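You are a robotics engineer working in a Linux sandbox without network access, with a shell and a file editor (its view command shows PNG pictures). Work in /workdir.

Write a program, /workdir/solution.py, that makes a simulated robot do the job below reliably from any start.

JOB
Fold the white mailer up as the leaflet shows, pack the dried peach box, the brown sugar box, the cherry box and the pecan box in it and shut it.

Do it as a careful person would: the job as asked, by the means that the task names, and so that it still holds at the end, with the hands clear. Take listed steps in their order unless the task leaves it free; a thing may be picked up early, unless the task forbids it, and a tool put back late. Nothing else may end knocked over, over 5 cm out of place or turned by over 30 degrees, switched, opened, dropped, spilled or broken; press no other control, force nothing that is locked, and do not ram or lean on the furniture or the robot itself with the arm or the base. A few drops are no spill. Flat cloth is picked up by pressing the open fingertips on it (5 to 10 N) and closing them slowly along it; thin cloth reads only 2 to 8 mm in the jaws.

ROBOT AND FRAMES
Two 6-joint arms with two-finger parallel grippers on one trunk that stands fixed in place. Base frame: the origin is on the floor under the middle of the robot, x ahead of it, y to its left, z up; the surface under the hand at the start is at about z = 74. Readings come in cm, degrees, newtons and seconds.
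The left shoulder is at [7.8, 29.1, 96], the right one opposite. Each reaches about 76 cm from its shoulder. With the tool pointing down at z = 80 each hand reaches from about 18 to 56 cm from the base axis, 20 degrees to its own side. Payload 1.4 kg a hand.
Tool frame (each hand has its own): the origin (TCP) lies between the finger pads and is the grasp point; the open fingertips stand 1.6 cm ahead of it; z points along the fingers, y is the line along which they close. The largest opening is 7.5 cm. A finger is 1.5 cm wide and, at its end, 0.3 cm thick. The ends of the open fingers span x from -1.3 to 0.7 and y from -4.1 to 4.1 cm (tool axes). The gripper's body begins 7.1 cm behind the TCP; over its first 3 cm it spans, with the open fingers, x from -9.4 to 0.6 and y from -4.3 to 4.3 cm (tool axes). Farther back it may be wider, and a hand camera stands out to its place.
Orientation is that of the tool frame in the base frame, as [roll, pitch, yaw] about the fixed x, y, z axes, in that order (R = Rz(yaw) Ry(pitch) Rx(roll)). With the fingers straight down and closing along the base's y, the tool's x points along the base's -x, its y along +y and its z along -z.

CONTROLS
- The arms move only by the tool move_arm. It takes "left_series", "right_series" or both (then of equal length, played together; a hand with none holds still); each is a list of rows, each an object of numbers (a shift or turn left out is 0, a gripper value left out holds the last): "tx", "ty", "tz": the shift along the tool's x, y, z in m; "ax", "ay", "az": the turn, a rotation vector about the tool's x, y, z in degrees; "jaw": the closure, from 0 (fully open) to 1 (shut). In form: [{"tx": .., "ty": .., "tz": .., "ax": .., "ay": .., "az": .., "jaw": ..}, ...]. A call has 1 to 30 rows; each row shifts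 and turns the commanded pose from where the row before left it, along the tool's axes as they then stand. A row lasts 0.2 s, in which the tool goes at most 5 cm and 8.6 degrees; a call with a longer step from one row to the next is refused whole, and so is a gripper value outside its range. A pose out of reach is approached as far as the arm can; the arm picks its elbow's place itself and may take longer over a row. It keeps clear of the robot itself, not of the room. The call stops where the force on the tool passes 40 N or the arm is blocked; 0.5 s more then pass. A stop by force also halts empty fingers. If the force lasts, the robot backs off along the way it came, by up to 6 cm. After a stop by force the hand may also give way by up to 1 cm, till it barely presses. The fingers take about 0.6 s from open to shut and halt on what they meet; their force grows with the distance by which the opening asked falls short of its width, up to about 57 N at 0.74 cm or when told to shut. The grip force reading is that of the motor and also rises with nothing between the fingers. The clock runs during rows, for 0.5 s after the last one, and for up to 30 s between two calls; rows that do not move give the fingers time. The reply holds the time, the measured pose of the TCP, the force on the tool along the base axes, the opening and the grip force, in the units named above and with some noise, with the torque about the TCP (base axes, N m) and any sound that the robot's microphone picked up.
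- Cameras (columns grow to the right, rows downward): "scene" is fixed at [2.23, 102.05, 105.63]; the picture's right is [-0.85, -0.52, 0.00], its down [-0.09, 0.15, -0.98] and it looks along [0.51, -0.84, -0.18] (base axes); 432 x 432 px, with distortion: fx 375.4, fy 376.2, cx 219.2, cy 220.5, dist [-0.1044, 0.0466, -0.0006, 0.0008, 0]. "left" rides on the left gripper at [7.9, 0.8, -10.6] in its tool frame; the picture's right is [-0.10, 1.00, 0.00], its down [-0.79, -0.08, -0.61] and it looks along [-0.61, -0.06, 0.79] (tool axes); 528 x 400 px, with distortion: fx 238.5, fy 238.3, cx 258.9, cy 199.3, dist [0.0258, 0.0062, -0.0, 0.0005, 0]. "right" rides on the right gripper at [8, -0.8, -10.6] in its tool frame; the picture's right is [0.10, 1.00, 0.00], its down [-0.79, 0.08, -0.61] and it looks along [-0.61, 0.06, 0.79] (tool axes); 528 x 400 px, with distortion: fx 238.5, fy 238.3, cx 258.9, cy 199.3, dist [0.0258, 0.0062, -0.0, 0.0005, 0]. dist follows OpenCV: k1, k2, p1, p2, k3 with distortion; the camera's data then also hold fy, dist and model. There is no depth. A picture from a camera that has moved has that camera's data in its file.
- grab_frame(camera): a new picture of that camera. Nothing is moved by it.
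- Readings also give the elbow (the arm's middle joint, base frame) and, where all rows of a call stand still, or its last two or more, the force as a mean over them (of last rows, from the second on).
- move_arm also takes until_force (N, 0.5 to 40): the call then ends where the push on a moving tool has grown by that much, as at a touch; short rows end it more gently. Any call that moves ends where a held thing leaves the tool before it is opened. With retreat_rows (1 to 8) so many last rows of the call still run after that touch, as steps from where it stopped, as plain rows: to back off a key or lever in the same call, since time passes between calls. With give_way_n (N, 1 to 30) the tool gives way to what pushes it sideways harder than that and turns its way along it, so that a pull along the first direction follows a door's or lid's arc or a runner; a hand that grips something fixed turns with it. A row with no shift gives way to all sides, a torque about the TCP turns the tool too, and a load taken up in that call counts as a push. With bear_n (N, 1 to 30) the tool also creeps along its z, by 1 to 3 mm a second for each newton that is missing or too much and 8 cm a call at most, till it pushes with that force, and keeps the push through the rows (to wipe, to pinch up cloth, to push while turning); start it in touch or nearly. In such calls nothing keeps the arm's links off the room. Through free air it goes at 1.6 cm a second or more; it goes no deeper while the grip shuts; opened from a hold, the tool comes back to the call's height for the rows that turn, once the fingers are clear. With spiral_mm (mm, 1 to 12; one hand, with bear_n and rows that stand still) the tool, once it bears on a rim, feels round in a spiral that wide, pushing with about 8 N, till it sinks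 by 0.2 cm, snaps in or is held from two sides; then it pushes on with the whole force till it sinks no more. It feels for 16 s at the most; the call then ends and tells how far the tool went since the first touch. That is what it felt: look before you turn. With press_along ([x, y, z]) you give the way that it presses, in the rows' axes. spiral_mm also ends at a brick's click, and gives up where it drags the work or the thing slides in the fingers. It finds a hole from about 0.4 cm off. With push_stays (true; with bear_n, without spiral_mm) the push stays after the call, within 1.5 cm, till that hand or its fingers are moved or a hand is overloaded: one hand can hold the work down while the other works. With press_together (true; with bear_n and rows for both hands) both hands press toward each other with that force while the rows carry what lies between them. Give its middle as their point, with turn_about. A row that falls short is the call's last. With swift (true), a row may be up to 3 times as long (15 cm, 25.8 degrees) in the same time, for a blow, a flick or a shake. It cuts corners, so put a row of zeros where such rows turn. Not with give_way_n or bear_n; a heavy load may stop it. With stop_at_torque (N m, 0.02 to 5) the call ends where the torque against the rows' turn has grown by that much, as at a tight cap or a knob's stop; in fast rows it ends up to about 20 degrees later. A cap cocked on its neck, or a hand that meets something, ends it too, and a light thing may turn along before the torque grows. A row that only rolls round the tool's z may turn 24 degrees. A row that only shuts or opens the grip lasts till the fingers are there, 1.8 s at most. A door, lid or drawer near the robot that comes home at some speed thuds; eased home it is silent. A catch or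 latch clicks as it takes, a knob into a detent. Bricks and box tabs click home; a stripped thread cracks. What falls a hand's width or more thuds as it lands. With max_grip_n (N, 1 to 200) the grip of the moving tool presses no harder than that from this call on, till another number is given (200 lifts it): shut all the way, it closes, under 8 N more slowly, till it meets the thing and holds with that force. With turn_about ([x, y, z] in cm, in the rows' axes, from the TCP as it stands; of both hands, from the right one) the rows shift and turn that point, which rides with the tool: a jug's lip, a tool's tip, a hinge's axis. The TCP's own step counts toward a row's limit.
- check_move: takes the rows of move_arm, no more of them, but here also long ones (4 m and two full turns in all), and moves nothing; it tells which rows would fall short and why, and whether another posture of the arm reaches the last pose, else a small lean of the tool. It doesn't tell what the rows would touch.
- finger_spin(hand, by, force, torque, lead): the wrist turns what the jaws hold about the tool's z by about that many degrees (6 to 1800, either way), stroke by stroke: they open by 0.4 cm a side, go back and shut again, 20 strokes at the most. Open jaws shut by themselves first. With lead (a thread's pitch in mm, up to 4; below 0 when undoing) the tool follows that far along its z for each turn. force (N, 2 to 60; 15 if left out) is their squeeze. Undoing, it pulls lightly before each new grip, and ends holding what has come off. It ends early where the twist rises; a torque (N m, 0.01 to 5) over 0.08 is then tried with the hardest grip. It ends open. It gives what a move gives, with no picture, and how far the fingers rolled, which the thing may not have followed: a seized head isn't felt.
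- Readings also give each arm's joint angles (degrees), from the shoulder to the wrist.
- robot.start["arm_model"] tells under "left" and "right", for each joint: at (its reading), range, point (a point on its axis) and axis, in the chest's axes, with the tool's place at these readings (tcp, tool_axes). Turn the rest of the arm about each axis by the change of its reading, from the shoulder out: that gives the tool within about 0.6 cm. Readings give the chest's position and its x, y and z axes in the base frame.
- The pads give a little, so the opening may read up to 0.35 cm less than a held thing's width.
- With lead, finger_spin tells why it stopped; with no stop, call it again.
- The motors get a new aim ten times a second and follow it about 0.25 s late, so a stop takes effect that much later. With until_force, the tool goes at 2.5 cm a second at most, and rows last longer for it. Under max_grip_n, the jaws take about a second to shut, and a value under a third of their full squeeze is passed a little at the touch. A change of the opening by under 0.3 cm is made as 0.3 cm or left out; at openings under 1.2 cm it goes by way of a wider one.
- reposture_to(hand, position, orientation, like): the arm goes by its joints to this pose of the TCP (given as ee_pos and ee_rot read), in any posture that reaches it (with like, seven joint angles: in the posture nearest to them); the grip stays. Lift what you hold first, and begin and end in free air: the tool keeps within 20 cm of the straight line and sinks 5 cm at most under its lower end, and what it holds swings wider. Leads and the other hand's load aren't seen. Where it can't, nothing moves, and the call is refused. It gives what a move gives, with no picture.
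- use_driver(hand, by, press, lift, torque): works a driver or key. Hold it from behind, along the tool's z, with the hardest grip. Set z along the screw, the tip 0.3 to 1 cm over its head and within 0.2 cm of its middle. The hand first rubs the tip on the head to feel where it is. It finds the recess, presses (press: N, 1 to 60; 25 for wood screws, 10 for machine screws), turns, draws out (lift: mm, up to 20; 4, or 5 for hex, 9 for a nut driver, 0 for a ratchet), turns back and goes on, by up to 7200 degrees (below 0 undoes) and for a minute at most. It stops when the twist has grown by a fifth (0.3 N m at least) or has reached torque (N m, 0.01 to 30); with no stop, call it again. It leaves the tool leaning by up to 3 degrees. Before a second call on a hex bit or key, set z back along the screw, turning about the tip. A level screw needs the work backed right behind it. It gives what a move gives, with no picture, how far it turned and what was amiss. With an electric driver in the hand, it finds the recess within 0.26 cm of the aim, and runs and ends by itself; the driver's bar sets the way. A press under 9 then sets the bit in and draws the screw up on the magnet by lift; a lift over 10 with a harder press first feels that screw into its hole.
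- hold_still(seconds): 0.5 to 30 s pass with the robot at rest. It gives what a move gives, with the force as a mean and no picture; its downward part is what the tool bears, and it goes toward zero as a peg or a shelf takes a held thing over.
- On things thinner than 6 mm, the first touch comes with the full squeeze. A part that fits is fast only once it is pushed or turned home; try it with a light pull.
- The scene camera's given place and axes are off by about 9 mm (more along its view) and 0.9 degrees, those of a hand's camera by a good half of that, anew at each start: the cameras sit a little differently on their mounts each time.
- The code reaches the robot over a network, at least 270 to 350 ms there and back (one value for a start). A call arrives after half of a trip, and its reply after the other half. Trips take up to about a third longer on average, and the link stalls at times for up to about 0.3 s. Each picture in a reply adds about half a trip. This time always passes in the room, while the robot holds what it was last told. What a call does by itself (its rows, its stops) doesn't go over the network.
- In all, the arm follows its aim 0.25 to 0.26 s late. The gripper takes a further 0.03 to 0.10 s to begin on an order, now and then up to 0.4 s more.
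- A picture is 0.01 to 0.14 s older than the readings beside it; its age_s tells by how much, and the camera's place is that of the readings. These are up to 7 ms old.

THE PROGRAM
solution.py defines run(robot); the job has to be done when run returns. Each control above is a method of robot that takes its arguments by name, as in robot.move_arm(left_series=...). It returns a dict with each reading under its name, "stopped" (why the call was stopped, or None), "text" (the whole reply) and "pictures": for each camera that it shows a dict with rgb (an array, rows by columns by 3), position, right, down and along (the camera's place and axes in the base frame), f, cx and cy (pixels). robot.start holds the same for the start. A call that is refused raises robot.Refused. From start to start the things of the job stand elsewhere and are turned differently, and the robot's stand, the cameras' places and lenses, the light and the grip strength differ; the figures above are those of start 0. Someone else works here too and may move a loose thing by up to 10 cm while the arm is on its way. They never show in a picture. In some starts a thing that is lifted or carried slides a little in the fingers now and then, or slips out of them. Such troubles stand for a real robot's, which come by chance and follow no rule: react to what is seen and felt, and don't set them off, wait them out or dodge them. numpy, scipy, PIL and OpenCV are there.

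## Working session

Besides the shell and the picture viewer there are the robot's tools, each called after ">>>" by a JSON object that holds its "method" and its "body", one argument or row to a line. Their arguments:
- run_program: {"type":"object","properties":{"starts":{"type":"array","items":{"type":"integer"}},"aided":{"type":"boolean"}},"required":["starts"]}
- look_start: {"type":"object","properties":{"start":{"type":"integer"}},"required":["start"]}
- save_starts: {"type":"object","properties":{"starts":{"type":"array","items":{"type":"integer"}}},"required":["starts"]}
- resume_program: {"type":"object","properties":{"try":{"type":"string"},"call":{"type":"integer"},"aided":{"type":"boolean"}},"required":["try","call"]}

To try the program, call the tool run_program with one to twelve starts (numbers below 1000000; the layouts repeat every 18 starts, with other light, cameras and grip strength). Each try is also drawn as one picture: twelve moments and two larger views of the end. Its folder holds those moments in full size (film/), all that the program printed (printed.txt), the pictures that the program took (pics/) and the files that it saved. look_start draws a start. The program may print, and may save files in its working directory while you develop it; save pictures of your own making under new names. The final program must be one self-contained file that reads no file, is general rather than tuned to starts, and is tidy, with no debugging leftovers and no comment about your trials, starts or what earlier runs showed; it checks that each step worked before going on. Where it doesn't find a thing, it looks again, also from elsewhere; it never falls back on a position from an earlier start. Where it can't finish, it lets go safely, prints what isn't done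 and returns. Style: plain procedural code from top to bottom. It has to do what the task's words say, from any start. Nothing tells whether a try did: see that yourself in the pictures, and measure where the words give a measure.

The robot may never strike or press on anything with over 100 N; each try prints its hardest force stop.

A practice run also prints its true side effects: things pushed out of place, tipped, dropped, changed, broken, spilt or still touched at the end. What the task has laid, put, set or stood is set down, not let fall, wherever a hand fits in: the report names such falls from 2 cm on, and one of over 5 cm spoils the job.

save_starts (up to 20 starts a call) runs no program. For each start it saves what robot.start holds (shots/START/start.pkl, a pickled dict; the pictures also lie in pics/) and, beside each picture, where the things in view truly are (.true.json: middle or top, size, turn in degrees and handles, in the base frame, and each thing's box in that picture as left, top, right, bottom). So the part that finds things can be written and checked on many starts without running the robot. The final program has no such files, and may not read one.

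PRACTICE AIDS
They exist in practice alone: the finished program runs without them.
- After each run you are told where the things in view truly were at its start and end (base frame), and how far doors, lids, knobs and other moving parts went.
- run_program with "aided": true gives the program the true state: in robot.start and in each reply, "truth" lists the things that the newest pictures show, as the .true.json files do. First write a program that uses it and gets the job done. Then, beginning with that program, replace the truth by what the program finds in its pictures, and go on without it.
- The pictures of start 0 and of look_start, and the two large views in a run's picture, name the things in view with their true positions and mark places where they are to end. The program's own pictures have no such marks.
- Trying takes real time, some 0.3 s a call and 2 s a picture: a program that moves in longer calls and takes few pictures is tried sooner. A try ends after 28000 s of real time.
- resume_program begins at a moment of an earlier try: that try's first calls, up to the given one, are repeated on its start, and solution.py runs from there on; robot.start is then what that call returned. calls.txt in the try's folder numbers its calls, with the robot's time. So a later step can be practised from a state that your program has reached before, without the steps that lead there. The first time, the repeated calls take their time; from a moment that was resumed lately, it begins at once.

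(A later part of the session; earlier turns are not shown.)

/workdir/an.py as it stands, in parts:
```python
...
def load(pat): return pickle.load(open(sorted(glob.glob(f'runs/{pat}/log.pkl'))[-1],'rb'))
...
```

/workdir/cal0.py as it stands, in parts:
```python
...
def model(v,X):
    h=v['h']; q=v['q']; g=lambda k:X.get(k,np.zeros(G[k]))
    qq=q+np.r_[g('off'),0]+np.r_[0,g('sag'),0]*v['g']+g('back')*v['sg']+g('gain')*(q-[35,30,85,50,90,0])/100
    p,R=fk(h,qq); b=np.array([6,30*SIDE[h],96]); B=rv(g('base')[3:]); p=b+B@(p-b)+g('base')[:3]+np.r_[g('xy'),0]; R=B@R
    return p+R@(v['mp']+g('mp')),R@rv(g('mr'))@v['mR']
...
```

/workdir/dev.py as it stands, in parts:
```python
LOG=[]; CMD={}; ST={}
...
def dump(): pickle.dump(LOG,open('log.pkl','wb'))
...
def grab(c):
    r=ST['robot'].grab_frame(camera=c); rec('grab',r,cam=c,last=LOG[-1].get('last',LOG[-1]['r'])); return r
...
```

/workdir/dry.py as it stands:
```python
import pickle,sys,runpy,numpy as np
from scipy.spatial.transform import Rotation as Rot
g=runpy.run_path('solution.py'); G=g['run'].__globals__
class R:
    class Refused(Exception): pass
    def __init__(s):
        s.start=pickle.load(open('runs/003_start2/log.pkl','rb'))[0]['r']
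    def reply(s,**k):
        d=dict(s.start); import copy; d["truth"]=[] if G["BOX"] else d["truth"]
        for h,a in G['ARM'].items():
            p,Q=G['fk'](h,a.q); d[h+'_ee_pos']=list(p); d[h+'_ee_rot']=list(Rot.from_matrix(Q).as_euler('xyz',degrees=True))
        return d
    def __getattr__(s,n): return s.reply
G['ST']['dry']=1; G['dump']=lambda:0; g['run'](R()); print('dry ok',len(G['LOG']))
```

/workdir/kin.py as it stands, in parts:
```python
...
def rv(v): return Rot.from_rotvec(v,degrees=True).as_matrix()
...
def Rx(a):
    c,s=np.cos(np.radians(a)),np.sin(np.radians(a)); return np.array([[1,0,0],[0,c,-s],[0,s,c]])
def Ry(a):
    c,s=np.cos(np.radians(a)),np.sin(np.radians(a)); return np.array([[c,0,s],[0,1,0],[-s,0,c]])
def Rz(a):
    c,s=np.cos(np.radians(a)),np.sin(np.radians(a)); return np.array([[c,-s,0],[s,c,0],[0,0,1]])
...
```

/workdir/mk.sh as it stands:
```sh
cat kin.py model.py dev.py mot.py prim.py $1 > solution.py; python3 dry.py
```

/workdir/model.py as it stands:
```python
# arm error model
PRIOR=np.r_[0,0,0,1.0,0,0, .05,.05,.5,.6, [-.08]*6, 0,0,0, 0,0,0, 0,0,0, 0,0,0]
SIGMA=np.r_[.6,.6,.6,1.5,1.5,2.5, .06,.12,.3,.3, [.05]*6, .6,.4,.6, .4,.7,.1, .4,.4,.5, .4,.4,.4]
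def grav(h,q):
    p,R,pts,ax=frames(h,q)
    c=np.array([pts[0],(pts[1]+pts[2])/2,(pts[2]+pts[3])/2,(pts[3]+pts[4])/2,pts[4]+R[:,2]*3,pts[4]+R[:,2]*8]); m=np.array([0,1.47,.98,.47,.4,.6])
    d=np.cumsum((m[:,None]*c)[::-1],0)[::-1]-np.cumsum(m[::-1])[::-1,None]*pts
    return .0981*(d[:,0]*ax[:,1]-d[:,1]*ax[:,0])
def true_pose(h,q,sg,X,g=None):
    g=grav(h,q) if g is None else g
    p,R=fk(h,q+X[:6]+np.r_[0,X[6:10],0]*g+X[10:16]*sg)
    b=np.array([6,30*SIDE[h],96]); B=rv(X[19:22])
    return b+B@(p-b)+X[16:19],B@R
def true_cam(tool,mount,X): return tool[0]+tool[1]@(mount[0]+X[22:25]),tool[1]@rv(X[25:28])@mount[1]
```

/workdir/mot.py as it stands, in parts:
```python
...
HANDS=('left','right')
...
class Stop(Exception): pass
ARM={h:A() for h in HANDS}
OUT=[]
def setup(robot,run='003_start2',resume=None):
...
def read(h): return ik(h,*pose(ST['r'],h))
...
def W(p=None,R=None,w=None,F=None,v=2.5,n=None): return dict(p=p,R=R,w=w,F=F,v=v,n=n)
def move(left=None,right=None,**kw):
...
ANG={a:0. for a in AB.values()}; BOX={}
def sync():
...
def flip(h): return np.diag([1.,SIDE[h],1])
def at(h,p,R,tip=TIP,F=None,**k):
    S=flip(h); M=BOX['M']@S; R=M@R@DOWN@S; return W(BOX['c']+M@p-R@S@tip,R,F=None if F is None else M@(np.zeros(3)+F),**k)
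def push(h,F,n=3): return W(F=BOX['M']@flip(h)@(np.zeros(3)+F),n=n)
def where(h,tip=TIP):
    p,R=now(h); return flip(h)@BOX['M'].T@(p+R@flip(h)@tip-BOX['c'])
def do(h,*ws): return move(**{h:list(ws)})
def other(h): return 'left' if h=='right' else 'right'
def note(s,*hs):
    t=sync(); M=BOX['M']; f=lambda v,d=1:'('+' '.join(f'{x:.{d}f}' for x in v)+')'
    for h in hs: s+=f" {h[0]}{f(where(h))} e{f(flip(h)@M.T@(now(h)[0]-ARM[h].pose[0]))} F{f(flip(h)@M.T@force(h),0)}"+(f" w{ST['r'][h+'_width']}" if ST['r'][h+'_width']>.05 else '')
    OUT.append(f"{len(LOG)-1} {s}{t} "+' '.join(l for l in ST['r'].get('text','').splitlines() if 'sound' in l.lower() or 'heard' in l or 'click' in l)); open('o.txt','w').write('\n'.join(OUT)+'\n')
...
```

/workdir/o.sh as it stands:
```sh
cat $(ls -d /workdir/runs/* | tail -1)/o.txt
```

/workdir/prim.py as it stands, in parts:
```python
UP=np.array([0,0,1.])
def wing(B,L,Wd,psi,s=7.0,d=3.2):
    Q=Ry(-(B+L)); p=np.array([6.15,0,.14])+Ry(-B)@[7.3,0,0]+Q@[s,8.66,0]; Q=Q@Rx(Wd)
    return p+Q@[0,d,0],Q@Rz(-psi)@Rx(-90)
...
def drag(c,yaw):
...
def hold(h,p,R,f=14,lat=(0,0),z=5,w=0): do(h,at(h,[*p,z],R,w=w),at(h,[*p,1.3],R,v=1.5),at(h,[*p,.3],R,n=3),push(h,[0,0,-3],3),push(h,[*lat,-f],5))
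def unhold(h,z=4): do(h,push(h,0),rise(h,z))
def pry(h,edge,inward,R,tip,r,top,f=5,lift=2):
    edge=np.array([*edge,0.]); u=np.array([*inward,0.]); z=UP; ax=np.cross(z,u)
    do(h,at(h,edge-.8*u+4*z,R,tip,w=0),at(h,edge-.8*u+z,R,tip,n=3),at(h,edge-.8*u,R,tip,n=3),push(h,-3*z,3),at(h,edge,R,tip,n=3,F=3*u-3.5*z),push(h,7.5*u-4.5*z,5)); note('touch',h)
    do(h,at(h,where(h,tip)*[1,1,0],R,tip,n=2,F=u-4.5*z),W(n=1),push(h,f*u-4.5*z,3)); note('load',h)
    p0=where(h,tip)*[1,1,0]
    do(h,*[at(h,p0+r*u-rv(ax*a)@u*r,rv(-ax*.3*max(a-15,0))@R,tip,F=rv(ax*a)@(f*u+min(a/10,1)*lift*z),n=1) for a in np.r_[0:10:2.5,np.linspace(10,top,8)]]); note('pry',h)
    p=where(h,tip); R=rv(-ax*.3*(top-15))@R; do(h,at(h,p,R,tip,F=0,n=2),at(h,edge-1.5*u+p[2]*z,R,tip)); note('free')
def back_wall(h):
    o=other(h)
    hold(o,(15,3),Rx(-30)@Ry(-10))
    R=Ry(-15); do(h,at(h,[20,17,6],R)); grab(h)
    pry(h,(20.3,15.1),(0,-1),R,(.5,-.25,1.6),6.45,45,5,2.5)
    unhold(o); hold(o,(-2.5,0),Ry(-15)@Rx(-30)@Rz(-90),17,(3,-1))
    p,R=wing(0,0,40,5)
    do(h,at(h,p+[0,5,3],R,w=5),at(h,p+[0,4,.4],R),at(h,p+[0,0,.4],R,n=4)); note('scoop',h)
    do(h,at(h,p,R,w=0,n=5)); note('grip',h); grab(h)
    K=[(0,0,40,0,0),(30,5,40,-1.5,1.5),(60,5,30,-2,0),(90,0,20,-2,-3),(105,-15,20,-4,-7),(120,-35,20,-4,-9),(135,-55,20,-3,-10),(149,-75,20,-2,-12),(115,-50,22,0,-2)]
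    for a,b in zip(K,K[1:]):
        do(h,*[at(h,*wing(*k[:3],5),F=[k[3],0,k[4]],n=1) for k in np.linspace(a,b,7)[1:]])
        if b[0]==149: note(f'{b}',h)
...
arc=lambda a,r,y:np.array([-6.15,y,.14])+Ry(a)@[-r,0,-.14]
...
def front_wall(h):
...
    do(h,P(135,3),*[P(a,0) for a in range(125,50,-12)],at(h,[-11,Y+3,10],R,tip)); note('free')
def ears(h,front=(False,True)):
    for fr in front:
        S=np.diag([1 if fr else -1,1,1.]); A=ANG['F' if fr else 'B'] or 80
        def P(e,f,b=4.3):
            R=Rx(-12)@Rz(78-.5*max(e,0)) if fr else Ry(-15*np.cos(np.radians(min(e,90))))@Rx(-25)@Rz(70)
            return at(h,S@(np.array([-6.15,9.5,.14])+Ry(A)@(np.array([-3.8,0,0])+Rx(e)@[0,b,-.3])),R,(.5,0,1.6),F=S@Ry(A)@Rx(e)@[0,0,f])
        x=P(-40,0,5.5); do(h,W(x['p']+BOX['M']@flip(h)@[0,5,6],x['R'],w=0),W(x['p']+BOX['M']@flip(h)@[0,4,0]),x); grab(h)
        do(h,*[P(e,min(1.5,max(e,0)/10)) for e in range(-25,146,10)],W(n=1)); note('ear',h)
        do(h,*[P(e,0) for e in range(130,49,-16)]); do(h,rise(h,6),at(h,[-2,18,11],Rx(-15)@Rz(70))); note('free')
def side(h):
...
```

```bash
cd /workdir && python3 - <<'E'
s=open('prim.py').read()
s=s.replace("rv(-ax*12*min(a/7,1))@R,tip","rv(-ax*.3*max(a-15,0))@R,tip").replace("R=rv(-ax*12)@R; do","R=rv(-ax*.3*(top-15))@R; do")
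s=s.replace(",(110,-45,25,0,-2),(80,-28,30,0,0)]",",(115,-50,22,0,-2)]")
s=s.replace("do(h,W(w=3,n=3),at(h,*wing(*K[-1][:3],5,d=9))); note('free')","do(h,W(w=5,n=3,F=0),*[at(h,*wing(*k,5),n=1) for k in np.linspace((115,-50,22),(83,-30,25),6)]); note('back',h); do(h,at(h,*wing(83,-30,25,5,d=9))); note('free')")
s=s.replace("unhold(o,9); move(**{h:at(h,[4,18,14],Rx(-30)@Rz(-20)),o:at(o,[-2,19,10],Rz(-70))})","unhold(o,9); note('up'); do(h,at(h,[2,22,14],Rx(-40)@Rz(-40))); move(**{k:at(k,[-2,20,10],Rz(-70)) for k in HANDS}); note('away')")
a=s.index('def front_wall'); b=s.index('def ears')
s=s[:a]+'''arc=lambda a,r,y:np.array([-6.15,y,.14])+Ry(a)@[-r,0,-.14]
def front_start(h):
    o=other(h); R=Rx(-22)@Rz(-90); tip=(.5,.25,1.6); Y=2.5
    do(h,at(h,[-14.2,10,9],R))
    hold(o,(4,-1),Rx(-35),17,(-4,-1),9); grab(h)
    pry(h,(-13.43,Y),(1,0),R,tip,7.28,36,6,2.5)
    R=Ry(-12)@R; a0=max(ANG['F'],10); tip=(.3,.55,.4)
    if ANG['F']<8: raise Stop('pry')
    do(h,at(h,arc(a0,8.5,Y)+[0,0,.3],R,tip,v=.7),at(h,arc(a0,7.28,Y)+[0,0,.3],R,tip,n=2),push(h,[5,0,0]),*[at(h,arc(a,7.28,Y),R,tip,F=Ry(a)@[5,0,min(3,(a-a0)*.3)],n=1) for a in np.linspace(a0,75,14)]); note('stage2',h)
    do(h,at(h,arc(50,7.6,Y),R,tip,F=0,n=4),at(h,arc(25,8.5,Y),R,tip)); note('free')
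    unhold(o,9); do(h,at(h,[-13,8,10],R))
def front_wall(h):
    o=other(h); Y=4; tip=(.3,.25,1.6); P=lambda a,f,r=5.6:at(h,arc(a,r,Y),Ry(min(0,max(a-110,-18)))@Rx(-40)@Rz(-90),tip,F=Ry(a)@[0,0,f],n=1)
    R=Rx(-30)@Rz(-90); do(h,at(h,[-13,10,9],R))
    hold(o,(2.4,4),Rx(-42)@Rz(-90),15,(-1.5,0),9); grab(h)
    do(h,dict(P(25,0,8.5),n=None),P(20,0,7),P(30,1,6.3),*[P(a,3) for a in range(40,136,8)],P(140,7),P(146,11),W(n=2)); note('over',h)
    do(h,P(135,3),*[P(a,0) for a in range(125,50,-12)],at(h,[-11,Y+3,10],R,tip)); note('free')
'''+s[b:]
open('prim.py','w').write(s)
E
cat > e14.py <<'E'
def run(robot):
    setup(robot); grab('scene'); sync()
    drag((37,0),-8); front_start('left'); drag((31.5,-1),0); back_wall('left'); drag((41,0),0); front_wall('left'); dump(); ears('left'); dump(); side('left')
    dump()
E
sh mk.sh e14.py | cut -c1-150 | awk 'NR<12 || /dry/ || /Stop/'
```

```text
SLAB 9 left [21.38  5.91 74.6 ] 1.5464243286904384
SLAB 12 left [21.91  3.85 80.72] 1.4885826174574501Traceback (most recent call last):
  File "/workdir/dry.py", line 14, in <module>
    G['ST']['dry']=1; G['dump']=lambda:0; g['run'](R()); print('dry ok',len(G['LOG']))
                                          ~~~~~~~~^^^^^
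  File "solution.py", line 298, in run
    drag((37,0),-8); front_start('left'); drag((31.5,-1),0); back_wall('left'); drag((41,0),0); front_wall('left'); dump(); ears('left'); dump(); side('left')
                     ~~~~~~~~~~~^^^^^^^^
  File "solution.py", line 260, in front_start
    if ANG['F']<8: raise Stop('pry')
                   ^^^^^^^^^^^^^^^^^
<run_path>.Stop: pry
```

```bash
cd /workdir && sed -i "s/if ANG\['F'\]<8: raise/if ANG['F']<8 and not ST.get('dry'): raise/" prim.py && sed -i 's/drag((37,0),-8); //' e14.py && sh mk.sh e14.py 2>&1| cut -c1-150 | awk 'NR<12 || /dry/ || /Stop/'
```

```text
SLAB 9 left [23.59  5.78 76.4 ] 1.4617425629034742
SLAB 9 left [23.59  5.75 75.79] 1.2952277091610114
dry ok 89
```

```bash
cd /workdir && sed -i "s/    front_start/    drag((39.5,-1),-2); front_start/" e14.py && sh mk.sh e14.py 2>&1| cut -c1-150 | awk 'NR<12 || /dry/ || /Stop/'
```

```text
ARMS 11 0 12 2.5
dry ok 93
```

>>> {"method": "run_program", "body": {
  "starts": [2],
  "aided": true
}}

```text
start 2: the program crashed; ended at 40 s after 14 calls; force stops 0; side effects: gift is still touched; picture: runs/034_start2/film.png
truly, at the start (base frame, cm): white mailer middle [39.0, 1.5, 74.1], turned -98.0 degrees; dried peach box middle [56.1, 38.4, 75.2], turned -106.0 degrees; white mailer inside top [39.4, 1.5, 74.3], turned -98.0 degrees; brown sugar box middle [49.1, -33.2, 75.2], turned 78.0 degrees; cherry box middle [35.1, 34.0, 75.0], turned 117.0 degrees; pecan box middle [29.1, -28.4, 75.0], turned 1.0 degrees; white mailer left front ear middle [31.1, 15.0, 74.1], turned to -0.0 degrees (shut 90.0, open 0.0); white mailer right front ear middle [27.8, -9.3, 74.1], turned to -0.0 degrees (shut 90.0, open 0.0); white mailer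 left outer wall middle [40.9, 14.9, 74.1], turned to 0.0 degrees (shut 90.0, open 0.0); white mailer left wall top middle [41.4, 18.8, 74.1], turned to 0.0 degrees (shut 90.0, open 0.0); white mailer front wall middle [29.4, 2.8, 74.1], turned to 0.0 degrees (shut 90.0, open 0.0); white mailer left inner wall middle [41.9, 22.7, 74.1], turned to 0.0 degrees (shut 90.0, open 0.0); white mailer right outer wall middle [37.2, -11.9, 74.1], turned to -0.0 degrees (shut 90.0, open 0.0); white mailer right wall top middle [36.7, -15.8, 74.1], turned to 0.0 degrees (shut 90.0, open 0.0); white mailer right inner wall middle [36.2, -19.7, 74.1], turned to 0.0 degrees (shut 90.0, open 0.0); white mailer left back ear middle [50.3, 12.4, 74.1], turned to 0.0 degrees (shut 90.0, open 0.0)
truly, at the end (base frame, cm): white mailer middle [40.6, -1.4, 74.1], turned -91.0 degrees; dried peach box middle [56.1, 38.4, 75.2], turned -106.0 degrees; white mailer inside top [41.0, -1.4, 74.3], turned -91.0 degrees; brown sugar box middle [49.1, -33.2, 75.2], turned 78.0 degrees; cherry box middle [35.1, 34.0, 75.0], turned 117.0 degrees; white mailer back wall middle [50.4, -1.6, 74.2], turned to 0.0 degrees (shut 90.0, open 0.0); white mailer front wall middle [30.8, -1.2, 74.2], turned to 0.0 degrees (shut 90.0, open 0.0); white mailer left front ear middle [31.2, 11.1, 74.2], turned to 0.0 degrees (shut 90.0, open 0.0); white mailer left back ear middle [50.5, 10.7, 74.2], turned to 0.0 degrees (shut 90.0, open 0.0); white mailer right back ear middle [50.0, -13.9, 74.2], turned to 0.0 degrees (shut 90.0, open 0.0); white mailer left outer wall middle [40.9, 12.1, 74.2], turned to 0.0 degrees (shut 90.0, open 0.0); white mailer right outer wall middle [40.3, -14.9, 74.2], turned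 to 0.0 degrees (shut 90.0, open 0.0); white mailer lid middle [60.0, -1.8, 74.2], turned to -0.0 degrees (shut 90.0, open 0.0); white mailer right front ear middle [30.6, -13.4, 74.2], turned to 0.0 degrees (shut 90.0, open 0.0); white mailer left wall top middle [41.0, 16.1, 74.2], turned to -0.0 degrees (shut 90.0, open 0.0); white mailer right wall top middle [40.2, -18.9, 74.2], turned to -0.1 degrees (shut 90.0, open 0.0)
truly, parts that move: white mailer left front ear turns from 90 (shut) to 0 (open) degrees: -0 at the start, -0 to -0 on the way, 0 at the end; white mailer right front ear turns from 90 (shut) to 0 (open) degrees: -0 at the start, -0 to -0 on the way, 0 at the end; white mailer left outer wall turns from 90 (shut) to 0 (open) degrees: 0 at the start, 0 to 0 on the way, 0 at the end; white mailer left wall top turns from 90 (shut) to 0 (open) degrees: 0 at the start, -0.1 to 0 on the way, -0 at the end; white mailer front wall turns from 90 (shut) to 0 (open) degrees: 0 at the start, 0 to 0 on the way, 0 at the end; white mailer left inner wall turns from 90 (shut) to 0 (open) degrees: 0 at the start, 0 to 0.1 on the way, 0 at the end; white mailer right outer wall turns from 90 (shut) to 0 (open) degrees: -0 at the start, -0 to -0 on the way, 0 at the end; white mailer right wall top turns from 90 (shut) to 0 (open) degrees: 0 at the start, -0.1 to 0 on the way, -0.1 at the end
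Traceback (most recent call last):
  File "solution.py", line 298, in run
    drag((39.5,-1),-2); front_start('left'); drag((31.5,-1),0); back_wall('left'); drag((41,0),0); front_wall('left'); dump(); ears('left'); dump(); side('left')
                        ~~~~~~~~~~~^^^^^^^^
  File "solution.py", line 260, in front_start
    if ANG['F']<8 and not ST.get('dry'): raise Stop('pry')
                                         ^^^^^^^^^^^^^^^^^
<run_path>.Stop: pry
```

```bash
cd /workdir && sh o.sh
```

```text
3 drag M[39.8, -1.3, 74.2] -5 t0 
4 drag M[38.7, -0.3, 74.1] -2 t0 
5 drag M[40.2, -1.2, 74.2] -1 t0 
6 dragged M[40.5, -1.4, 74.2] -1 t0 
11 touch l(-13.9 2.5 0.3) e(-0.1 0.5 0.1) F(8 -1 -5) M[40.6, -1.4, 74.1] -1 t0 
12 load l(-13.8 2.6 0.2) e(0.0 0.0 0.0) F(6 -0 -4) 
13 pry l(-8.7 2.5 5.4) e(3.6 -0.1 0.9) F(1 -1 -0) 
14 free 
```

```bash
cd /workdir && python3 - <<'E'
s=open('prim.py').read()
a=s.index('def pry('); b=s.index('def back_wall')
s=s[:a]+'''def pry(h,edge,inward,R,tip,r,top,f=5,lift=2):
    edge=np.array([*edge,0.]); u=np.array([*inward,0.]); z=UP; ax=np.cross(z,u); o=other(h); Fo=ARM[o].F
    do(h,at(h,edge-.7*u+4*z,R,tip,w=0),at(h,edge-.7*u+z,R,tip,n=3),at(h,edge-.7*u,R,tip,n=3),push(h,-3*z,3),at(h,edge,R,tip,n=3,F=3*u-3.5*z),push(h,7.5*u-4.5*z,5)); note('touch',h)
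    R=rv(-ax*10)@R; p=where(h,tip)*[1,1,0]
    do(h,at(h,p,rv(ax*10)@R,tip,n=2,F=u-4.5*z),at(h,p,R,tip,n=4,F=2*u-4.5*z))
    move(**{h:push(h,f*u-5*z,5),o:W(F=Fo-BOX['M']@flip(h)@u*max(f-6,0),n=5)}); note('load',h)
    p0=where(h,tip)*[1,1,0]
    do(h,*[at(h,p0+r*u-rv(ax*a)@u*r,R,tip,F=rv(ax*a)@(f*u+(min(a/10,1)*(lift+2)-2)*z),n=1) for a in np.r_[0:16:1.6,np.linspace(16,top,8)]]); note('pry',h)
    p=where(h,tip); move(**{h:[at(h,p,R,tip,F=0,n=3),at(h,edge-1.5*u+p[2]*z,R,tip)],o:W(F=Fo,n=3)}); note('free')
'''+s[b:]
s=s.replace("7.28,36,6,2.5","7.28,36,9,2.5").replace("hold(o,(4,-1),Rx(-35),17,(-4,-1),9)","hold(o,(4,0),Rx(-35),17,(-3,-1),9)").replace("Y=2.5","Y=3")
open('prim.py','w').write(s)
E
sh mk.sh e14.py 2>&1| cut -c1-150 | awk 'NR<12 || /dry/ || /Stop/'
```

```text
dry ok 96
```

>>> {"method": "run_program", "body": {
  "starts": [2],
  "aided": true
}}

```text
start 2: the program crashed; ended at 43 s after 15 calls; force stops 0; side effects: gift is still touched; picture: runs/035_start2/film.png
truly, at the start (base frame, cm): white mailer middle [39.0, 1.5, 74.1], turned -98.0 degrees; dried peach box middle [56.1, 38.4, 75.2], turned -106.0 degrees; white mailer inside top [39.4, 1.5, 74.3], turned -98.0 degrees; brown sugar box middle [49.1, -33.2, 75.2], turned 78.0 degrees; cherry box middle [35.1, 34.0, 75.0], turned 117.0 degrees; pecan box middle [29.1, -28.4, 75.0], turned 1.0 degrees; white mailer left front ear middle [31.1, 15.0, 74.1], turned to -0.0 degrees (shut 90.0, open 0.0); white mailer right front ear middle [27.8, -9.3, 74.1], turned to -0.0 degrees (shut 90.0, open 0.0); white mailer left outer wall middle [40.9, 14.9, 74.1], turned to 0.0 degrees (shut 90.0, open 0.0); white mailer left wall top middle [41.4, 18.8, 74.1],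 turned to 0.0 degrees (shut 90.0, open 0.0); white mailer front wall middle [29.4, 2.8, 74.1], turned to 0.0 degrees (shut 90.0, open 0.0); white mailer left inner wall middle [41.9, 22.7, 74.1], turned to 0.0 degrees (shut 90.0, open 0.0); white mailer right outer wall middle [37.2, -11.9, 74.1], turned to -0.0 degrees (shut 90.0, open 0.0); white mailer right wall top middle [36.7, -15.8, 74.1], turned to 0.0 degrees (shut 90.0, open 0.0); white mailer right inner wall middle [36.2, -19.7, 74.1], turned to 0.0 degrees (shut 90.0, open 0.0); white mailer left back ear middle [50.3, 12.4, 74.1], turned to 0.0 degrees (shut 90.0, open 0.0)
truly, at the end (base frame, cm): white mailer middle [40.2, -1.3, 74.1], turned -91.0 degrees; dried peach box middle [56.1, 38.4, 75.2], turned -106.0 degrees; white mailer inside top [40.6, -1.3, 74.3], turned -91.0 degrees; brown sugar box middle [49.1, -33.2, 75.2], turned 78.0 degrees; cherry box middle [35.1, 34.0, 75.0], turned 117.0 degrees; white mailer back wall middle [50.0, -1.5, 74.1], turned to -0.0 degrees (shut 90.0, open 0.0); white mailer front wall middle [30.4, -1.1, 74.2], turned to -0.0 degrees (shut 90.0, open 0.0); white mailer right back ear middle [49.6, -13.7, 74.2], turned to 0.0 degrees (shut 90.0, open 0.0); white mailer left front ear middle [30.8, 11.2, 74.2], turned to 0.0 degrees (shut 90.0, open 0.0); white mailer right outer wall middle [39.9, -14.8, 74.2], turned to 0.0 degrees (shut 90.0, open 0.0); white mailer left back ear middle [50.1, 10.8, 74.2], turned to 0.0 degrees (shut 90.0, open 0.0); white mailer left outer wall middle [40.5, 12.2, 74.2], turned to 0.0 degrees (shut 90.0, open 0.0); white mailer lid middle [59.6, -1.7, 74.2], turned to 0.0 degrees (shut 90.0, open 0.0); white mailer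 right wall top middle [39.8, -18.8, 74.2], turned to -0.1 degrees (shut 90.0, open 0.0); white mailer right front ear middle [30.3, -13.3, 74.1], turned to -0.0 degrees (shut 90.0, open 0.0); white mailer right lid wing middle [59.4, -13.1, 74.2], turned to 0.0 degrees (shut 90.0, open 0.0)
truly, parts that move: white mailer left front ear turns from 90 (shut) to 0 (open) degrees: -0 at the start, -0 to -0 on the way, 0 at the end; white mailer right front ear turns from 90 (shut) to 0 (open) degrees: -0 at the start, -0 to -0 on the way, -0 at the end; white mailer left outer wall turns from 90 (shut) to 0 (open) degrees: 0 at the start, 0 to 0 on the way, 0 at the end; white mailer left wall top turns from 90 (shut) to 0 (open) degrees: 0 at the start, -0.1 to 0 on the way, -0.1 at the end; white mailer front wall turns from 90 (shut) to 0 (open) degrees: 0 at the start, 0 to 0 on the way, -0 at the end; white mailer left inner wall turns from 90 (shut) to 0 (open) degrees: 0 at the start, 0 to 0.1 on the way, 0.1 at the end; white mailer right outer wall turns from 90 (shut) to 0 (open) degrees: -0 at the start, -0 to -0 on the way, 0 at the end; white mailer right wall top turns from 90 (shut) to 0 (open) degrees: 0 at the start, -0.1 to 0 on the way, -0.1 at the end
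Traceback (most recent call last):
  File "solution.py", line 300, in run
    drag((39.5,-1),-2); front_start('left'); drag((31.5,-1),0); back_wall('left'); drag((41,0),0); front_wall('left'); dump(); ears('left'); dump(); side('left')
                        ~~~~~~~~~~~^^^^^^^^
  File "solution.py", line 262, in front_start
    if ANG['F']<8 and not ST.get('dry'): raise Stop('pry')
                                         ^^^^^^^^^^^^^^^^^
<run_path>.Stop: pry
```

```bash
cd /workdir && sh o.sh
```

```text
3 drag M[39.7, -1.3, 74.2] -5 t0 
4 drag M[38.8, -0.1, 74.2] -2 t0 
5 drag M[40.1, -1.2, 74.1] -1 t0 
6 dragged M[40.2, -1.3, 74.2] -1 t0 
11 touch l(-13.8 3.1 0.2) e(-0.1 0.6 0.0) F(8 -1 -6) 
13 load l(-13.8 3.1 0.2) e(0.0 -0.0 0.1) F(9 -0 -5) 
14 pry l(-7.6 2.4 6.1) e(4.6 -0.7 1.6) F(0 1 0) 
15 free 
```

```bash
cd /workdir && cat > e15.py <<'E'
def run(robot):
    setup(robot,resume=('035',13)); h='left'; grab(h); sync()
    R=Ry(-10)@Rx(-22)@Rz(-90); tip=(.5,.25,1.6); u=np.array([1,0,0.]); z=UP; ax=np.cross(z,u); r=7.28; f=9; lift=2.5
    p0=where(h,tip)*[1,1,0]
    for a in np.r_[0:16:1.6,np.linspace(16,36,8)]:
        do(h,at(h,p0+r*u-rv(ax*a)@u*r,R,tip,F=rv(ax*a)@(f*u+(min(a/10,1)*(lift+2)-2)*z),n=1)); note(f'{a:.0f}',h)
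    dump()
E
cat kin.py model.py dev.py mot.py prim.py e15.py > solution.py
```

```text
(no output)
```

>>> {"method": "resume_program", "body": {
  "try": "035_start2",
  "call": 13,
  "aided": true
}}

```text
start 2: the program crashed; ended at 36 s after 0 calls; force stops 0; side effects: gift is still touched; gift front is still touched; picture: runs/036_start2/film.png
truly, at the start (base frame, cm): white mailer middle [39.0, 1.5, 74.1], turned -98.0 degrees; dried peach box middle [56.1, 38.4, 75.2], turned -106.0 degrees; white mailer inside top [39.4, 1.5, 74.3], turned -98.0 degrees; brown sugar box middle [49.1, -33.2, 75.2], turned 78.0 degrees; cherry box middle [35.1, 34.0, 75.0], turned 117.0 degrees; pecan box middle [29.1, -28.4, 75.0], turned 1.0 degrees; white mailer left front ear middle [31.1, 15.0, 74.1], turned to -0.0 degrees (shut 90.0, open 0.0); white mailer right front ear middle [27.8, -9.3, 74.1], turned to -0.0 degrees (shut 90.0, open 0.0); white mailer left outer wall middle [40.9, 14.9, 74.1], turned to 0.0 degrees (shut 90.0, open 0.0); white mailer left wall top middle [41.4, 18.8, 74.1], turned to 0.0 degrees (shut 90.0, open 0.0); white mailer front wall middle [29.4, 2.8, 74.1], turned to 0.0 degrees (shut 90.0, open 0.0); white mailer left inner wall middle [41.9, 22.7, 74.1], turned to 0.0 degrees (shut 90.0, open 0.0); white mailer right outer wall middle [37.2, -11.9, 74.1], turned to -0.0 degrees (shut 90.0, open 0.0); white mailer right wall top middle [36.7, -15.8, 74.1], turned to 0.0 degrees (shut 90.0, open 0.0); white mailer right inner wall middle [36.2, -19.7, 74.1], turned to 0.0 degrees (shut 90.0, open 0.0); white mailer left back ear middle [50.3, 12.4, 74.1], turned to 0.0 degrees (shut 90.0, open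 0.0)
truly, at the end (base frame, cm): white mailer middle [40.2, -1.3, 74.1], turned -91.0 degrees; dried peach box middle [56.1, 38.4, 75.2], turned -106.0 degrees; white mailer inside top [40.6, -1.3, 74.3], turned -91.0 degrees; brown sugar box middle [49.1, -33.2, 75.2], turned 78.0 degrees; cherry box middle [35.1, 34.0, 75.0], turned 117.0 degrees; white mailer front wall middle [30.4, -1.1, 74.2], turned to 0.0 degrees (shut 90.0, open 0.0); white mailer back wall middle [50.0, -1.5, 74.2], turned to 0.0 degrees (shut 90.0, open 0.0); white mailer left front ear middle [30.8, 11.2, 74.2], turned to 0.0 degrees (shut 90.0, open 0.0); white mailer right back ear middle [49.6, -13.7, 74.2], turned to 0.0 degrees (shut 90.0, open 0.0); white mailer right outer wall middle [39.9, -14.8, 74.2], turned to 0.0 degrees (shut 90.0, open 0.0); white mailer left back ear middle [50.1, 10.8, 74.2], turned to 0.0 degrees (shut 90.0, open 0.0); white mailer left outer wall middle [40.5, 12.2, 74.2], turned to 0.0 degrees (shut 90.0, open 0.0); white mailer lid middle [59.7, -1.7, 74.2], turned to -0.0 degrees (shut 90.0, open 0.0); white mailer right front ear middle [30.3, -13.4, 74.2], turned to 0.0 degrees (shut 90.0, open 0.0); white mailer right wall top middle [39.9, -18.8, 74.2], turned to -0.1 degrees (shut 90.0, open 0.0); white mailer right lid wing middle [59.4, -13.1, 74.2], turned to 0.0 degrees (shut 90.0, open 0.0)
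truly, parts that move: white mailer left front ear turns from 90 (shut) to 0 (open) degrees: -0 at the start, -0 to -0 on the way, 0 at the end; white mailer right front ear turns from 90 (shut) to 0 (open) degrees: -0 at the start, -0 to -0 on the way, 0 at the end; white mailer left outer wall turns from 90 (shut) to 0 (open) degrees: 0 at the start, 0 to 0 on the way, 0 at the end; white mailer left wall top turns from 90 (shut) to 0 (open) degrees: 0 at the start, -0.1 to 0 on the way, -0.1 at the end; white mailer front wall turns from 90 (shut) to 0 (open) degrees: 0 at the start, 0 to 0 on the way, 0 at the end; white mailer left inner wall turns from 90 (shut) to 0 (open) degrees: 0 at the start, 0 to 0.1 on the way, 0.1 at the end; white mailer right outer wall turns from 90 (shut) to 0 (open) degrees: -0 at the start, -0 to -0 on the way, 0 at the end; white mailer right wall top turns from 90 (shut) to 0 (open) degrees: 0 at the start, -0.1 to 0 on the way, -0.1 at the end
Traceback (most recent call last):
  File "solution.py", line 299, in run
    setup(robot,resume=('035',13)); h='left'; grab(h); sync()
    ~~~~~^^^^^^^^^^^^^^^^^^^^^^^^^
  File "solution.py", line 116, in setup
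    e=pickle.load(open(glob.glob(f'/workdir/runs/{resume[0]}*/log.pkl')[0],'rb'))[resume[1]]
                       ~~~~~~~~~~~~~~~~~~~~~~~~~~~~~~~~~~~~~~~~~~~~~~~~^^^
IndexError: list index out of range
```

```bash
cd /workdir && sh o.sh
```

```text
cat: /workdir/runs/036_start2/o.txt: No such file or directory
```

```bash
cd /workdir && cat >> mot.py <<'E'
def run(robot):
    import traceback
    try: main(robot)
    except Exception as e:
        t=traceback.extract_tb(e.__traceback__); OUT.append(f"EXC {len(LOG)-1} {repr(e)[:230]} "+'>'.join(f'{x.name}:{x.lineno}' for x in t[1:]))
        if ST.get('dry'): print(OUT[-1])
    dump(); open('o.txt','w').write('\n'.join(OUT)+'\n')
E
sed -i 's/def run(robot)/def main(robot)/' e14.py; cat > mk.sh <<'E'
cat kin.py model.py dev.py mot.py prim.py $1 > solution.py; python3 dry.py 2>&1 | cut -c1-200 | awk 'NR<10 || /dry/ || /EXC/'
E
cat > e15.py <<'E'
do0=do
def do(h,*ws):
    if len(ws)==18:
        for i,w in enumerate(ws): do0(h,w); note(f'{i}',h)
    else: do0(h,*ws)
def main(robot):
    setup(robot); grab('scene'); sync()
    drag((39.5,-1),-2); front_start('left')
E
sh mk.sh e15.py
```

```text
dry ok 35
```

>>> {"method": "run_program", "body": {
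  "starts": [2],
  "aided": true
}}

```text
start 2: the program ran to its end; ended at 57 s after 32 calls; force stops 0; side effects: gift is still touched; picture: runs/037_start2/film.png
truly, at the start (base frame, cm): white mailer middle [39.0, 1.5, 74.1], turned -98.0 degrees; dried peach box middle [56.1, 38.4, 75.2], turned -106.0 degrees; white mailer inside top [39.4, 1.5, 74.3], turned -98.0 degrees; brown sugar box middle [49.1, -33.2, 75.2], turned 78.0 degrees; cherry box middle [35.1, 34.0, 75.0], turned 117.0 degrees; pecan box middle [29.1, -28.4, 75.0], turned 1.0 degrees; white mailer left front ear middle [31.1, 15.0, 74.1], turned to -0.0 degrees (shut 90.0, open 0.0); white mailer right front ear middle [27.8, -9.3, 74.1], turned to -0.0 degrees (shut 90.0, open 0.0); white mailer left outer wall middle [40.9, 14.9, 74.1], turned to 0.0 degrees (shut 90.0, open 0.0); white mailer left wall top middle [41.4, 18.8, 74.1], turned to 0.0 degrees (shut 90.0, open 0.0); white mailer front wall middle [29.4, 2.8, 74.1], turned to 0.0 degrees (shut 90.0, open 0.0); white mailer left inner wall middle [41.9, 22.7, 74.1], turned to 0.0 degrees (shut 90.0, open 0.0); white mailer right outer wall middle [37.2, -11.9, 74.1], turned to -0.0 degrees (shut 90.0, open 0.0); white mailer right wall top middle [36.7, -15.8, 74.1], turned to 0.0 degrees (shut 90.0, open 0.0); white mailer right inner wall middle [36.2, -19.7, 74.1], turned to 0.0 degrees (shut 90.0, open 0.0); white mailer left back ear middle [50.3, 12.4, 74.1], turned to 0.0 degrees (shut 90.0, open 0.0)
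truly, at the end (base frame, cm): white mailer middle [40.5, -1.3, 74.1], turned -91.0 degrees; dried peach box middle [56.1, 38.4, 75.2], turned -106.0 degrees; white mailer inside top [40.9, -1.3, 74.3], turned -91.0 degrees; brown sugar box middle [49.1, -33.2, 75.2], turned 78.0 degrees; cherry box middle [35.1, 34.0, 75.0], turned 117.0 degrees; white mailer back wall middle [50.4, -1.5, 74.1], turned to 0.0 degrees (shut 90.0, open 0.0); white mailer front wall middle [30.8, -1.1, 74.2], turned to 0.0 degrees (shut 90.0, open 0.0); white mailer right back ear middle [49.9, -13.8, 74.2], turned to 0.0 degrees (shut 90.0, open 0.0); white mailer left front ear middle [31.1, 11.2, 74.2], turned to 0.0 degrees (shut 90.0, open 0.0); white mailer right outer wall middle [40.2, -14.8, 74.2], turned to 0.0 degrees (shut 90.0, open 0.0); white mailer left back ear middle [50.5, 10.7, 74.2], turned to 0.0 degrees (shut 90.0, open 0.0); white mailer left outer wall middle [40.8, 12.2, 74.2], turned to 0.0 degrees (shut 90.0, open 0.0); white mailer lid middle [60.0, -1.7, 74.1], turned to -0.0 degrees (shut 90.0, open 0.0); white mailer right wall top middle [40.2, -18.8, 74.2], turned to -0.1 degrees (shut 90.0, open 0.0); white mailer right front ear middle [30.6, -13.4, 74.2], turned to 0.0 degrees (shut 90.0, open 0.0); white mailer right lid wing middle [59.7, -13.2, 74.2], turned to 0.0 degrees (shut 90.0, open 0.0)
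truly, parts that move: white mailer left front ear turns from 90 (shut) to 0 (open) degrees: -0 at the start, -0 to -0 on the way, 0 at the end; white mailer right front ear turns from 90 (shut) to 0 (open) degrees: -0 at the start, -0 to -0 on the way, 0 at the end; white mailer left outer wall turns from 90 (shut) to 0 (open) degrees: 0 at the start, 0 to 0 on the way, 0 at the end; white mailer left wall top turns from 90 (shut) to 0 (open) degrees: 0 at the start, 0 to 0 on the way, -0 at the end; white mailer front wall turns from 90 (shut) to 0 (open) degrees: 0 at the start, 0 to 12.9 on the way, 0 at the end; white mailer left inner wall turns from 90 (shut) to 0 (open) degrees: 0 at the start, 0 to 0 on the way, 0 at the end; white mailer right outer wall turns from 90 (shut) to 0 (open) degrees: -0 at the start, -0 to -0 on the way, 0 at the end; white mailer right wall top turns from 90 (shut) to 0 (open) degrees: 0 at the start, -0.1 to 0 on the way, -0.1 at the end
```

```bash
cd /workdir && sh o.sh
```

```text
3 drag M[39.8, -1.3, 74.2] -5 t0 
4 drag M[38.7, -0.3, 74.2] -2 t0 
5 drag M[40.2, -1.2, 74.2] -1 t0 
6 dragged M[40.5, -1.3, 74.2] -1 t0 
11 touch l(-13.9 3.1 0.3) e(-0.1 0.5 0.1) F(8 -1 -6) M[40.6, -1.3, 74.1] -1 t0 
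13 load l(-13.8 3.2 0.2) e(0.0 0.1 0.1) F(9 -0 -5) M[40.5, -1.3, 74.1] -1 t0 
14 0 l(-13.9 3.3 0.2) e(-0.0 0.1 0.0) F(9 -1 -3) M[40.6, -1.3, 74.1] -1 t0 
15 1 l(-13.9 3.2 0.2) e(0.0 0.0 -0.1) F(9 0 -0) 
16 2 l(-13.9 3.2 0.3) e(0.0 -0.0 -0.3) F(8 0 1) F=1 
17 3 l(-13.9 3.2 0.4) e(-0.0 -0.0 -0.3) F(8 1 2) F=2 
18 4 l(-13.9 3.2 0.7) e(-0.0 0.0 -0.2) F(9 0 2) F=4 
19 5 l(-13.9 3.2 1.0) e(-0.0 0.0 -0.1) F(9 -0 1) F=7 
20 6 l(-13.8 3.2 1.2) e(-0.0 0.0 -0.1) F(9 -0 1) F=8 
21 7 l(-13.8 3.3 1.3) e(-0.1 0.1 -0.2) F(9 0 2) F=9 
22 8 l(-13.8 3.2 1.4) e(-0.1 0.0 -0.3) F(9 1 3) F=10 
23 9 l(-13.7 3.2 1.7) e(-0.1 0.0 -0.3) F(9 1 2) F=12 
24 10 l(-13.7 3.2 1.8) e(-0.1 0.0 -0.3) F(9 1 2) F=13 
25 11 l(-11.3 3.0 3.0) e(2.1 -0.2 0.4) F(5 0 2) F=0 
26 12 l(-7.6 1.7 5.5) e(5.4 -1.4 2.5) F(-0 1 3) M[40.5, -1.3, 74.1] -1 t0 
27 13 l(-7.5 1.8 5.5) e(5.3 -1.4 2.2) F(-1 2 3) 
28 14 l(-7.5 1.8 5.7) e(5.1 -1.3 2.1) F(1 1 0) 
29 15 l(-7.5 2.1 5.9) e(4.9 -1.1 1.9) F(1 1 0) 
30 16 l(-7.5 2.3 5.9) e(4.8 -0.8 1.7) F(0 1 0) 
31 17 l(-7.6 2.6 6.1) e(4.5 -0.6 1.6) F(1 0 -1) 
31 pry l(-7.6 2.6 6.1) e(4.5 -0.6 1.6) F(1 0 -1) 
32 free 
EXC 32 Stop('pry') main:312>front_start:269
```

```bash
cd /workdir && cat e7.py | cut -c1-260 | head -40; cat runs/015_start2/printed.txt | cut -c1-170 | head -32
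```

```text
def run(robot):
    setup(robot); grab('scene'); sync()
    H=Rx(35); R=Rz(-90); tip=(0,.25,1.6); Y=4
    move(right=at([4,-8,8],H,w=0),left=at([-14.5,Y,12],R,w=0))
    move(right=[at([4,0,1],H),at([4,0,.3],H),push([0,0,-17],4)]); note('hold','right')
    def arc(a,p0,a0=0): return p0+(Ry(a)-Ry(a0))@[-7.28,0,-.14]
    move(left=[at([-14.5,Y,4],R,tip),at([-14.5,Y,.5],R,tip),at([-14.5,Y,0],R,tip,F=[0,0,-4],n=3),at([-13.4,Y,0],R,tip,n=3),push([6,0,-4])]); note('touch','left')
    p0=where('left',tip)
    move(left=at(p0,R,tip,F=[12,0,-4],n=4),right=push([-9,0,-17],4)); note('load','left','right')
    p0=where('left',tip)
    move(left=[at(p0,R,tip,F=[12,0,0],n=1)]+[at(arc(a,p0),R,tip,F=Ry(a)@[12,0,min(a*.3,5)],n=1) for a in (4,8,12,16,20,24)]); note('pry','left')
    for a in (28,32): move(left=at(arc(a,p0),R,tip,F=Ry(a)@[12,0,5],n=2)); note('pry','left')
    move(left=[at(arc(14,p0),R,tip,F=0,n=3),at([-15,Y,2],R)],right=push([0,0,-17])); note('free','left')
    R=Ry(-12)@Rz(-90); a0=ANG['F']
    move(left=[at([-14.5,Y,0],R,F=[0,0,-4],n=3),at([-13.4,Y,0],R,n=2),push([6,0,-4])],right=push([-5,0,-17],6)); note('in','left'); p0=where('left'); a0=ANG['F']
    for a in (20,30,40,50):
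        move(left=at(arc(a,p0,a0),R,F=Ry(a)@[7,0,min(5,(a-a0)*.3)],n=3)); note(f'front{a}','left')
    move(left=[at(arc(30,p0,a0),R,F=0,n=3),at([-14,Y,2],R)],right=push([0,0,-17],4)); note('free','left')
    tip=(0,.25,1.6); a0=ANG['F'] or 30
    for A in (65,80,95,110,125):
        P=lambda a,f:at(np.array([-6.15,Y+2,.14])+Ry(a)@[-5.8,0,-.14],Ry(max(a-110,-18))@Rz(-90),tip,F=Ry(a)@[0,0,f],n=2)
        move(left=[P(a0-15,0),P(a0,0)]+[P(a,min((a-a0)*.4,6)) for a in np.linspace(a0,A,5)[1:]]+[W(n=2)]); note(f'to{A}','left')
        move(left=[P(A-15,0),P(A-30,0),P(A-45,0)]); note('free'); a0=ANG['F'] or A-15
    robot.hold_still(seconds=25); move(left=W(n=1)); note('free')
    grab('scene'); dump()
```

```bash
cd /workdir && python3 - <<'E'
s=open('prim.py').read()
s=s.replace('''def wing(B,L,Wd,psi,s=7.0,d=3.2):
    Q=Ry(-(B+L)); p=np.array([6.15,0,.14])+Ry(-B)@[7.3,0,0]+Q@[s,8.66,0]; Q=Q@Rx(Wd)''','''def wing(B,L,Wd,psi,s=7.0,d=3.2,F=0):
    Q=Ry(-(F+B+L)); p=np.array([-6.15,0,.14])+Ry(-F)@[12.3,0,0]+Ry(-F-B)@[7.3,0,0]+Q@[s,8.66,0]; Q=Q@Rx(Wd)''')
s=s.replace("unhold(o); hold(o,(-2.5,0),Ry(-15)@Rx(-30)@Rz(-90),17,(3,-1))","unhold(o); hold(o,(-9,0),Rx(-30)@Rz(-90),14)")
s=s.replace("    K=[(0,0,40,0,0),","""    do(h,*[at(h,*wing(min(a/3,5),0,40,5,F=a),F=Ry(-a)@[0,0,1],n=1) for a in range(4,77,4)]); note('front',h); grab('scene'); note('')
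    do(h,*[at(h,*wing(0,0,40,5,F=a),F=0,n=1) for a in range(70,34,-5)]); note('half',h)
    unhold(o,7)
    do(h,*[at(h,*wing(0,0,40,5,F=a),F=0,n=1) for a in range(32,-1,-4)]); note('down',h)
    hold(o,(-2.5,0),Ry(-15)@Rx(-30)@Rz(-90),17,(3,-1),7); note('held')
    K=[(0,0,40,0,0),""")
open('prim.py','w').write(s)
E
cat > e14.py <<'E'
def main(robot):
    setup(robot); grab('scene'); sync()
    drag((32.5,-1),0); back_wall('left'); drag((41,0),0); front_wall('left'); ears('left'); side('left')
E
sh mk.sh e14.py
```

```text
SLAB 14 right [20.38 -4.95 73.28] 1.4178100610800075
SLAB 15 right [19.98 -5.83 72.86] 1.2277504355273814
SLAB 15 right [19.55 -6.71 72.49] 1.009648381424391
SLAB 15 right [19.11 -7.57 72.15] 0.7423410177936755
REACH 16 left [53.09 16.33 80.22] [ 1.37 87.81 -1.11 84.57 40.09 -3.83]
REACH 16 left [53.09 15.83 78.92] [ 1.91 89.24 -0.32 82.5  40.04 -2.99]
SLAB 22 right [20.21 -5.28 73.44] 1.2941715483873224
dry ok 86
```

```bash
cd /workdir && ls shots/0 shots/0/pics; python3 - <<'E'
import json,glob,numpy as np
for s in range(18):
    T={}
    for f in glob.glob(f'shots/{s}/pics/*.true.json'):
        t=json.load(open(f)); t=t if isinstance(t,list) else t['things']
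        for x in t: T[x['name']]=x
    if s==0: print([x for n,x in T.items() if 'leaf' in n])
    o=f"{s:2d}"
    for n in ('white mailer','dried peach box','cherry box','brown sugar box','pecan box','mailer leaflet'):
        x=T.get(n); o+=f" | {x['centre'][0]:3.0f} {x['centre'][1]:3.0f} {x['yaw']+(90 if 'mailer' in n else 0):4.0f}" if x else ' |      -      '
    print(o)
E
```

```text
shots/0:
pics
start.pkl

shots/0/pics:
000_left.json
000_left.png
000_left.true.json
000_right.json
000_right.png
000_right.true.json
000_scene.json
000_scene.png
000_scene.true.json
[]
 0 |  33   4  -31 |  42  36    7 |  58  18  167 |  65 -26  140 |  49 -33  155 |      -      
 1 |  33  -0  -21 |  51  33  -70 |  32  33 -136 |  29 -30  107 |  47 -31   48 |      -      
 2 |  39   2   -8 |  56  38 -106 |  35  34  117 |  49 -33   78 |  29 -28    1 |      -      
 3 |  41  13   -3 |  44  47 -127 |  57  33   15 |  59 -25 -115 |  49 -17 -150 |      -      
 4 |  35   5  -14 |  53  29   97 |  51  42   81 |  48 -18   -8 |  64 -21  120 |      -      
 5 |  40  -5  -13 |  57  34   83 |  51  24    6 |  52 -27  175 |  34 -37 -101 |      -      
 6 |  35   3   18 |  46  46   73 |  35  35 -123 |  49 -24 -106 |  69 -11  -26 |      -      
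 7 |  29  -5   13 |  38  26  -87 |  56  20 -116 |  39 -36   67 |  53 -33  111 |      -      
 8 |  33   4   10 |  43  42  -15 |  50  32   45 |  66 -23 -114 |  54 -26    8 |      -      
 9 |  33  -9   -6 |  50  16 -158 |  38  25  136 |  58 -31  -18 |  54 -42  -35 |      -      
10 |  32  10    0 |  43  42  -77 |  52  31  131 |  41 -27  154 |  45 -18 -161 |      -      
11 |  38  -6   -6 |  36  31  167 |  50  30 -112 |  53 -37  -61 |  53 -28   -7 |      -      
12 |  28  -0    7 |  41  26  -95 |  49  24  -95 |  58 -30  121 |  48 -20  106 |      -      
13 |  36  10   -4 |  46  41  174 |  55  30  -29 |  47 -27   78 |  69 -14   10 |      -      
14 |  27   5   -4 |  37  40  111 |  48  40    4 |  49 -43  169 |  48 -21  -94 |      -      
15 |  27   4   15 |  43  36   34 |  54  28  144 |  64 -14  101 |  46 -24 -177 |      -      
16 |  36  12    2 |  44  45  -49 |  54  35  -99 |  56 -20  166 |  44 -20 -107 |      -      
17 |  34   6    0 |  43  42   36 |  51  28 -132 |  45 -39  104 |  61 -20   58 |      -      
```

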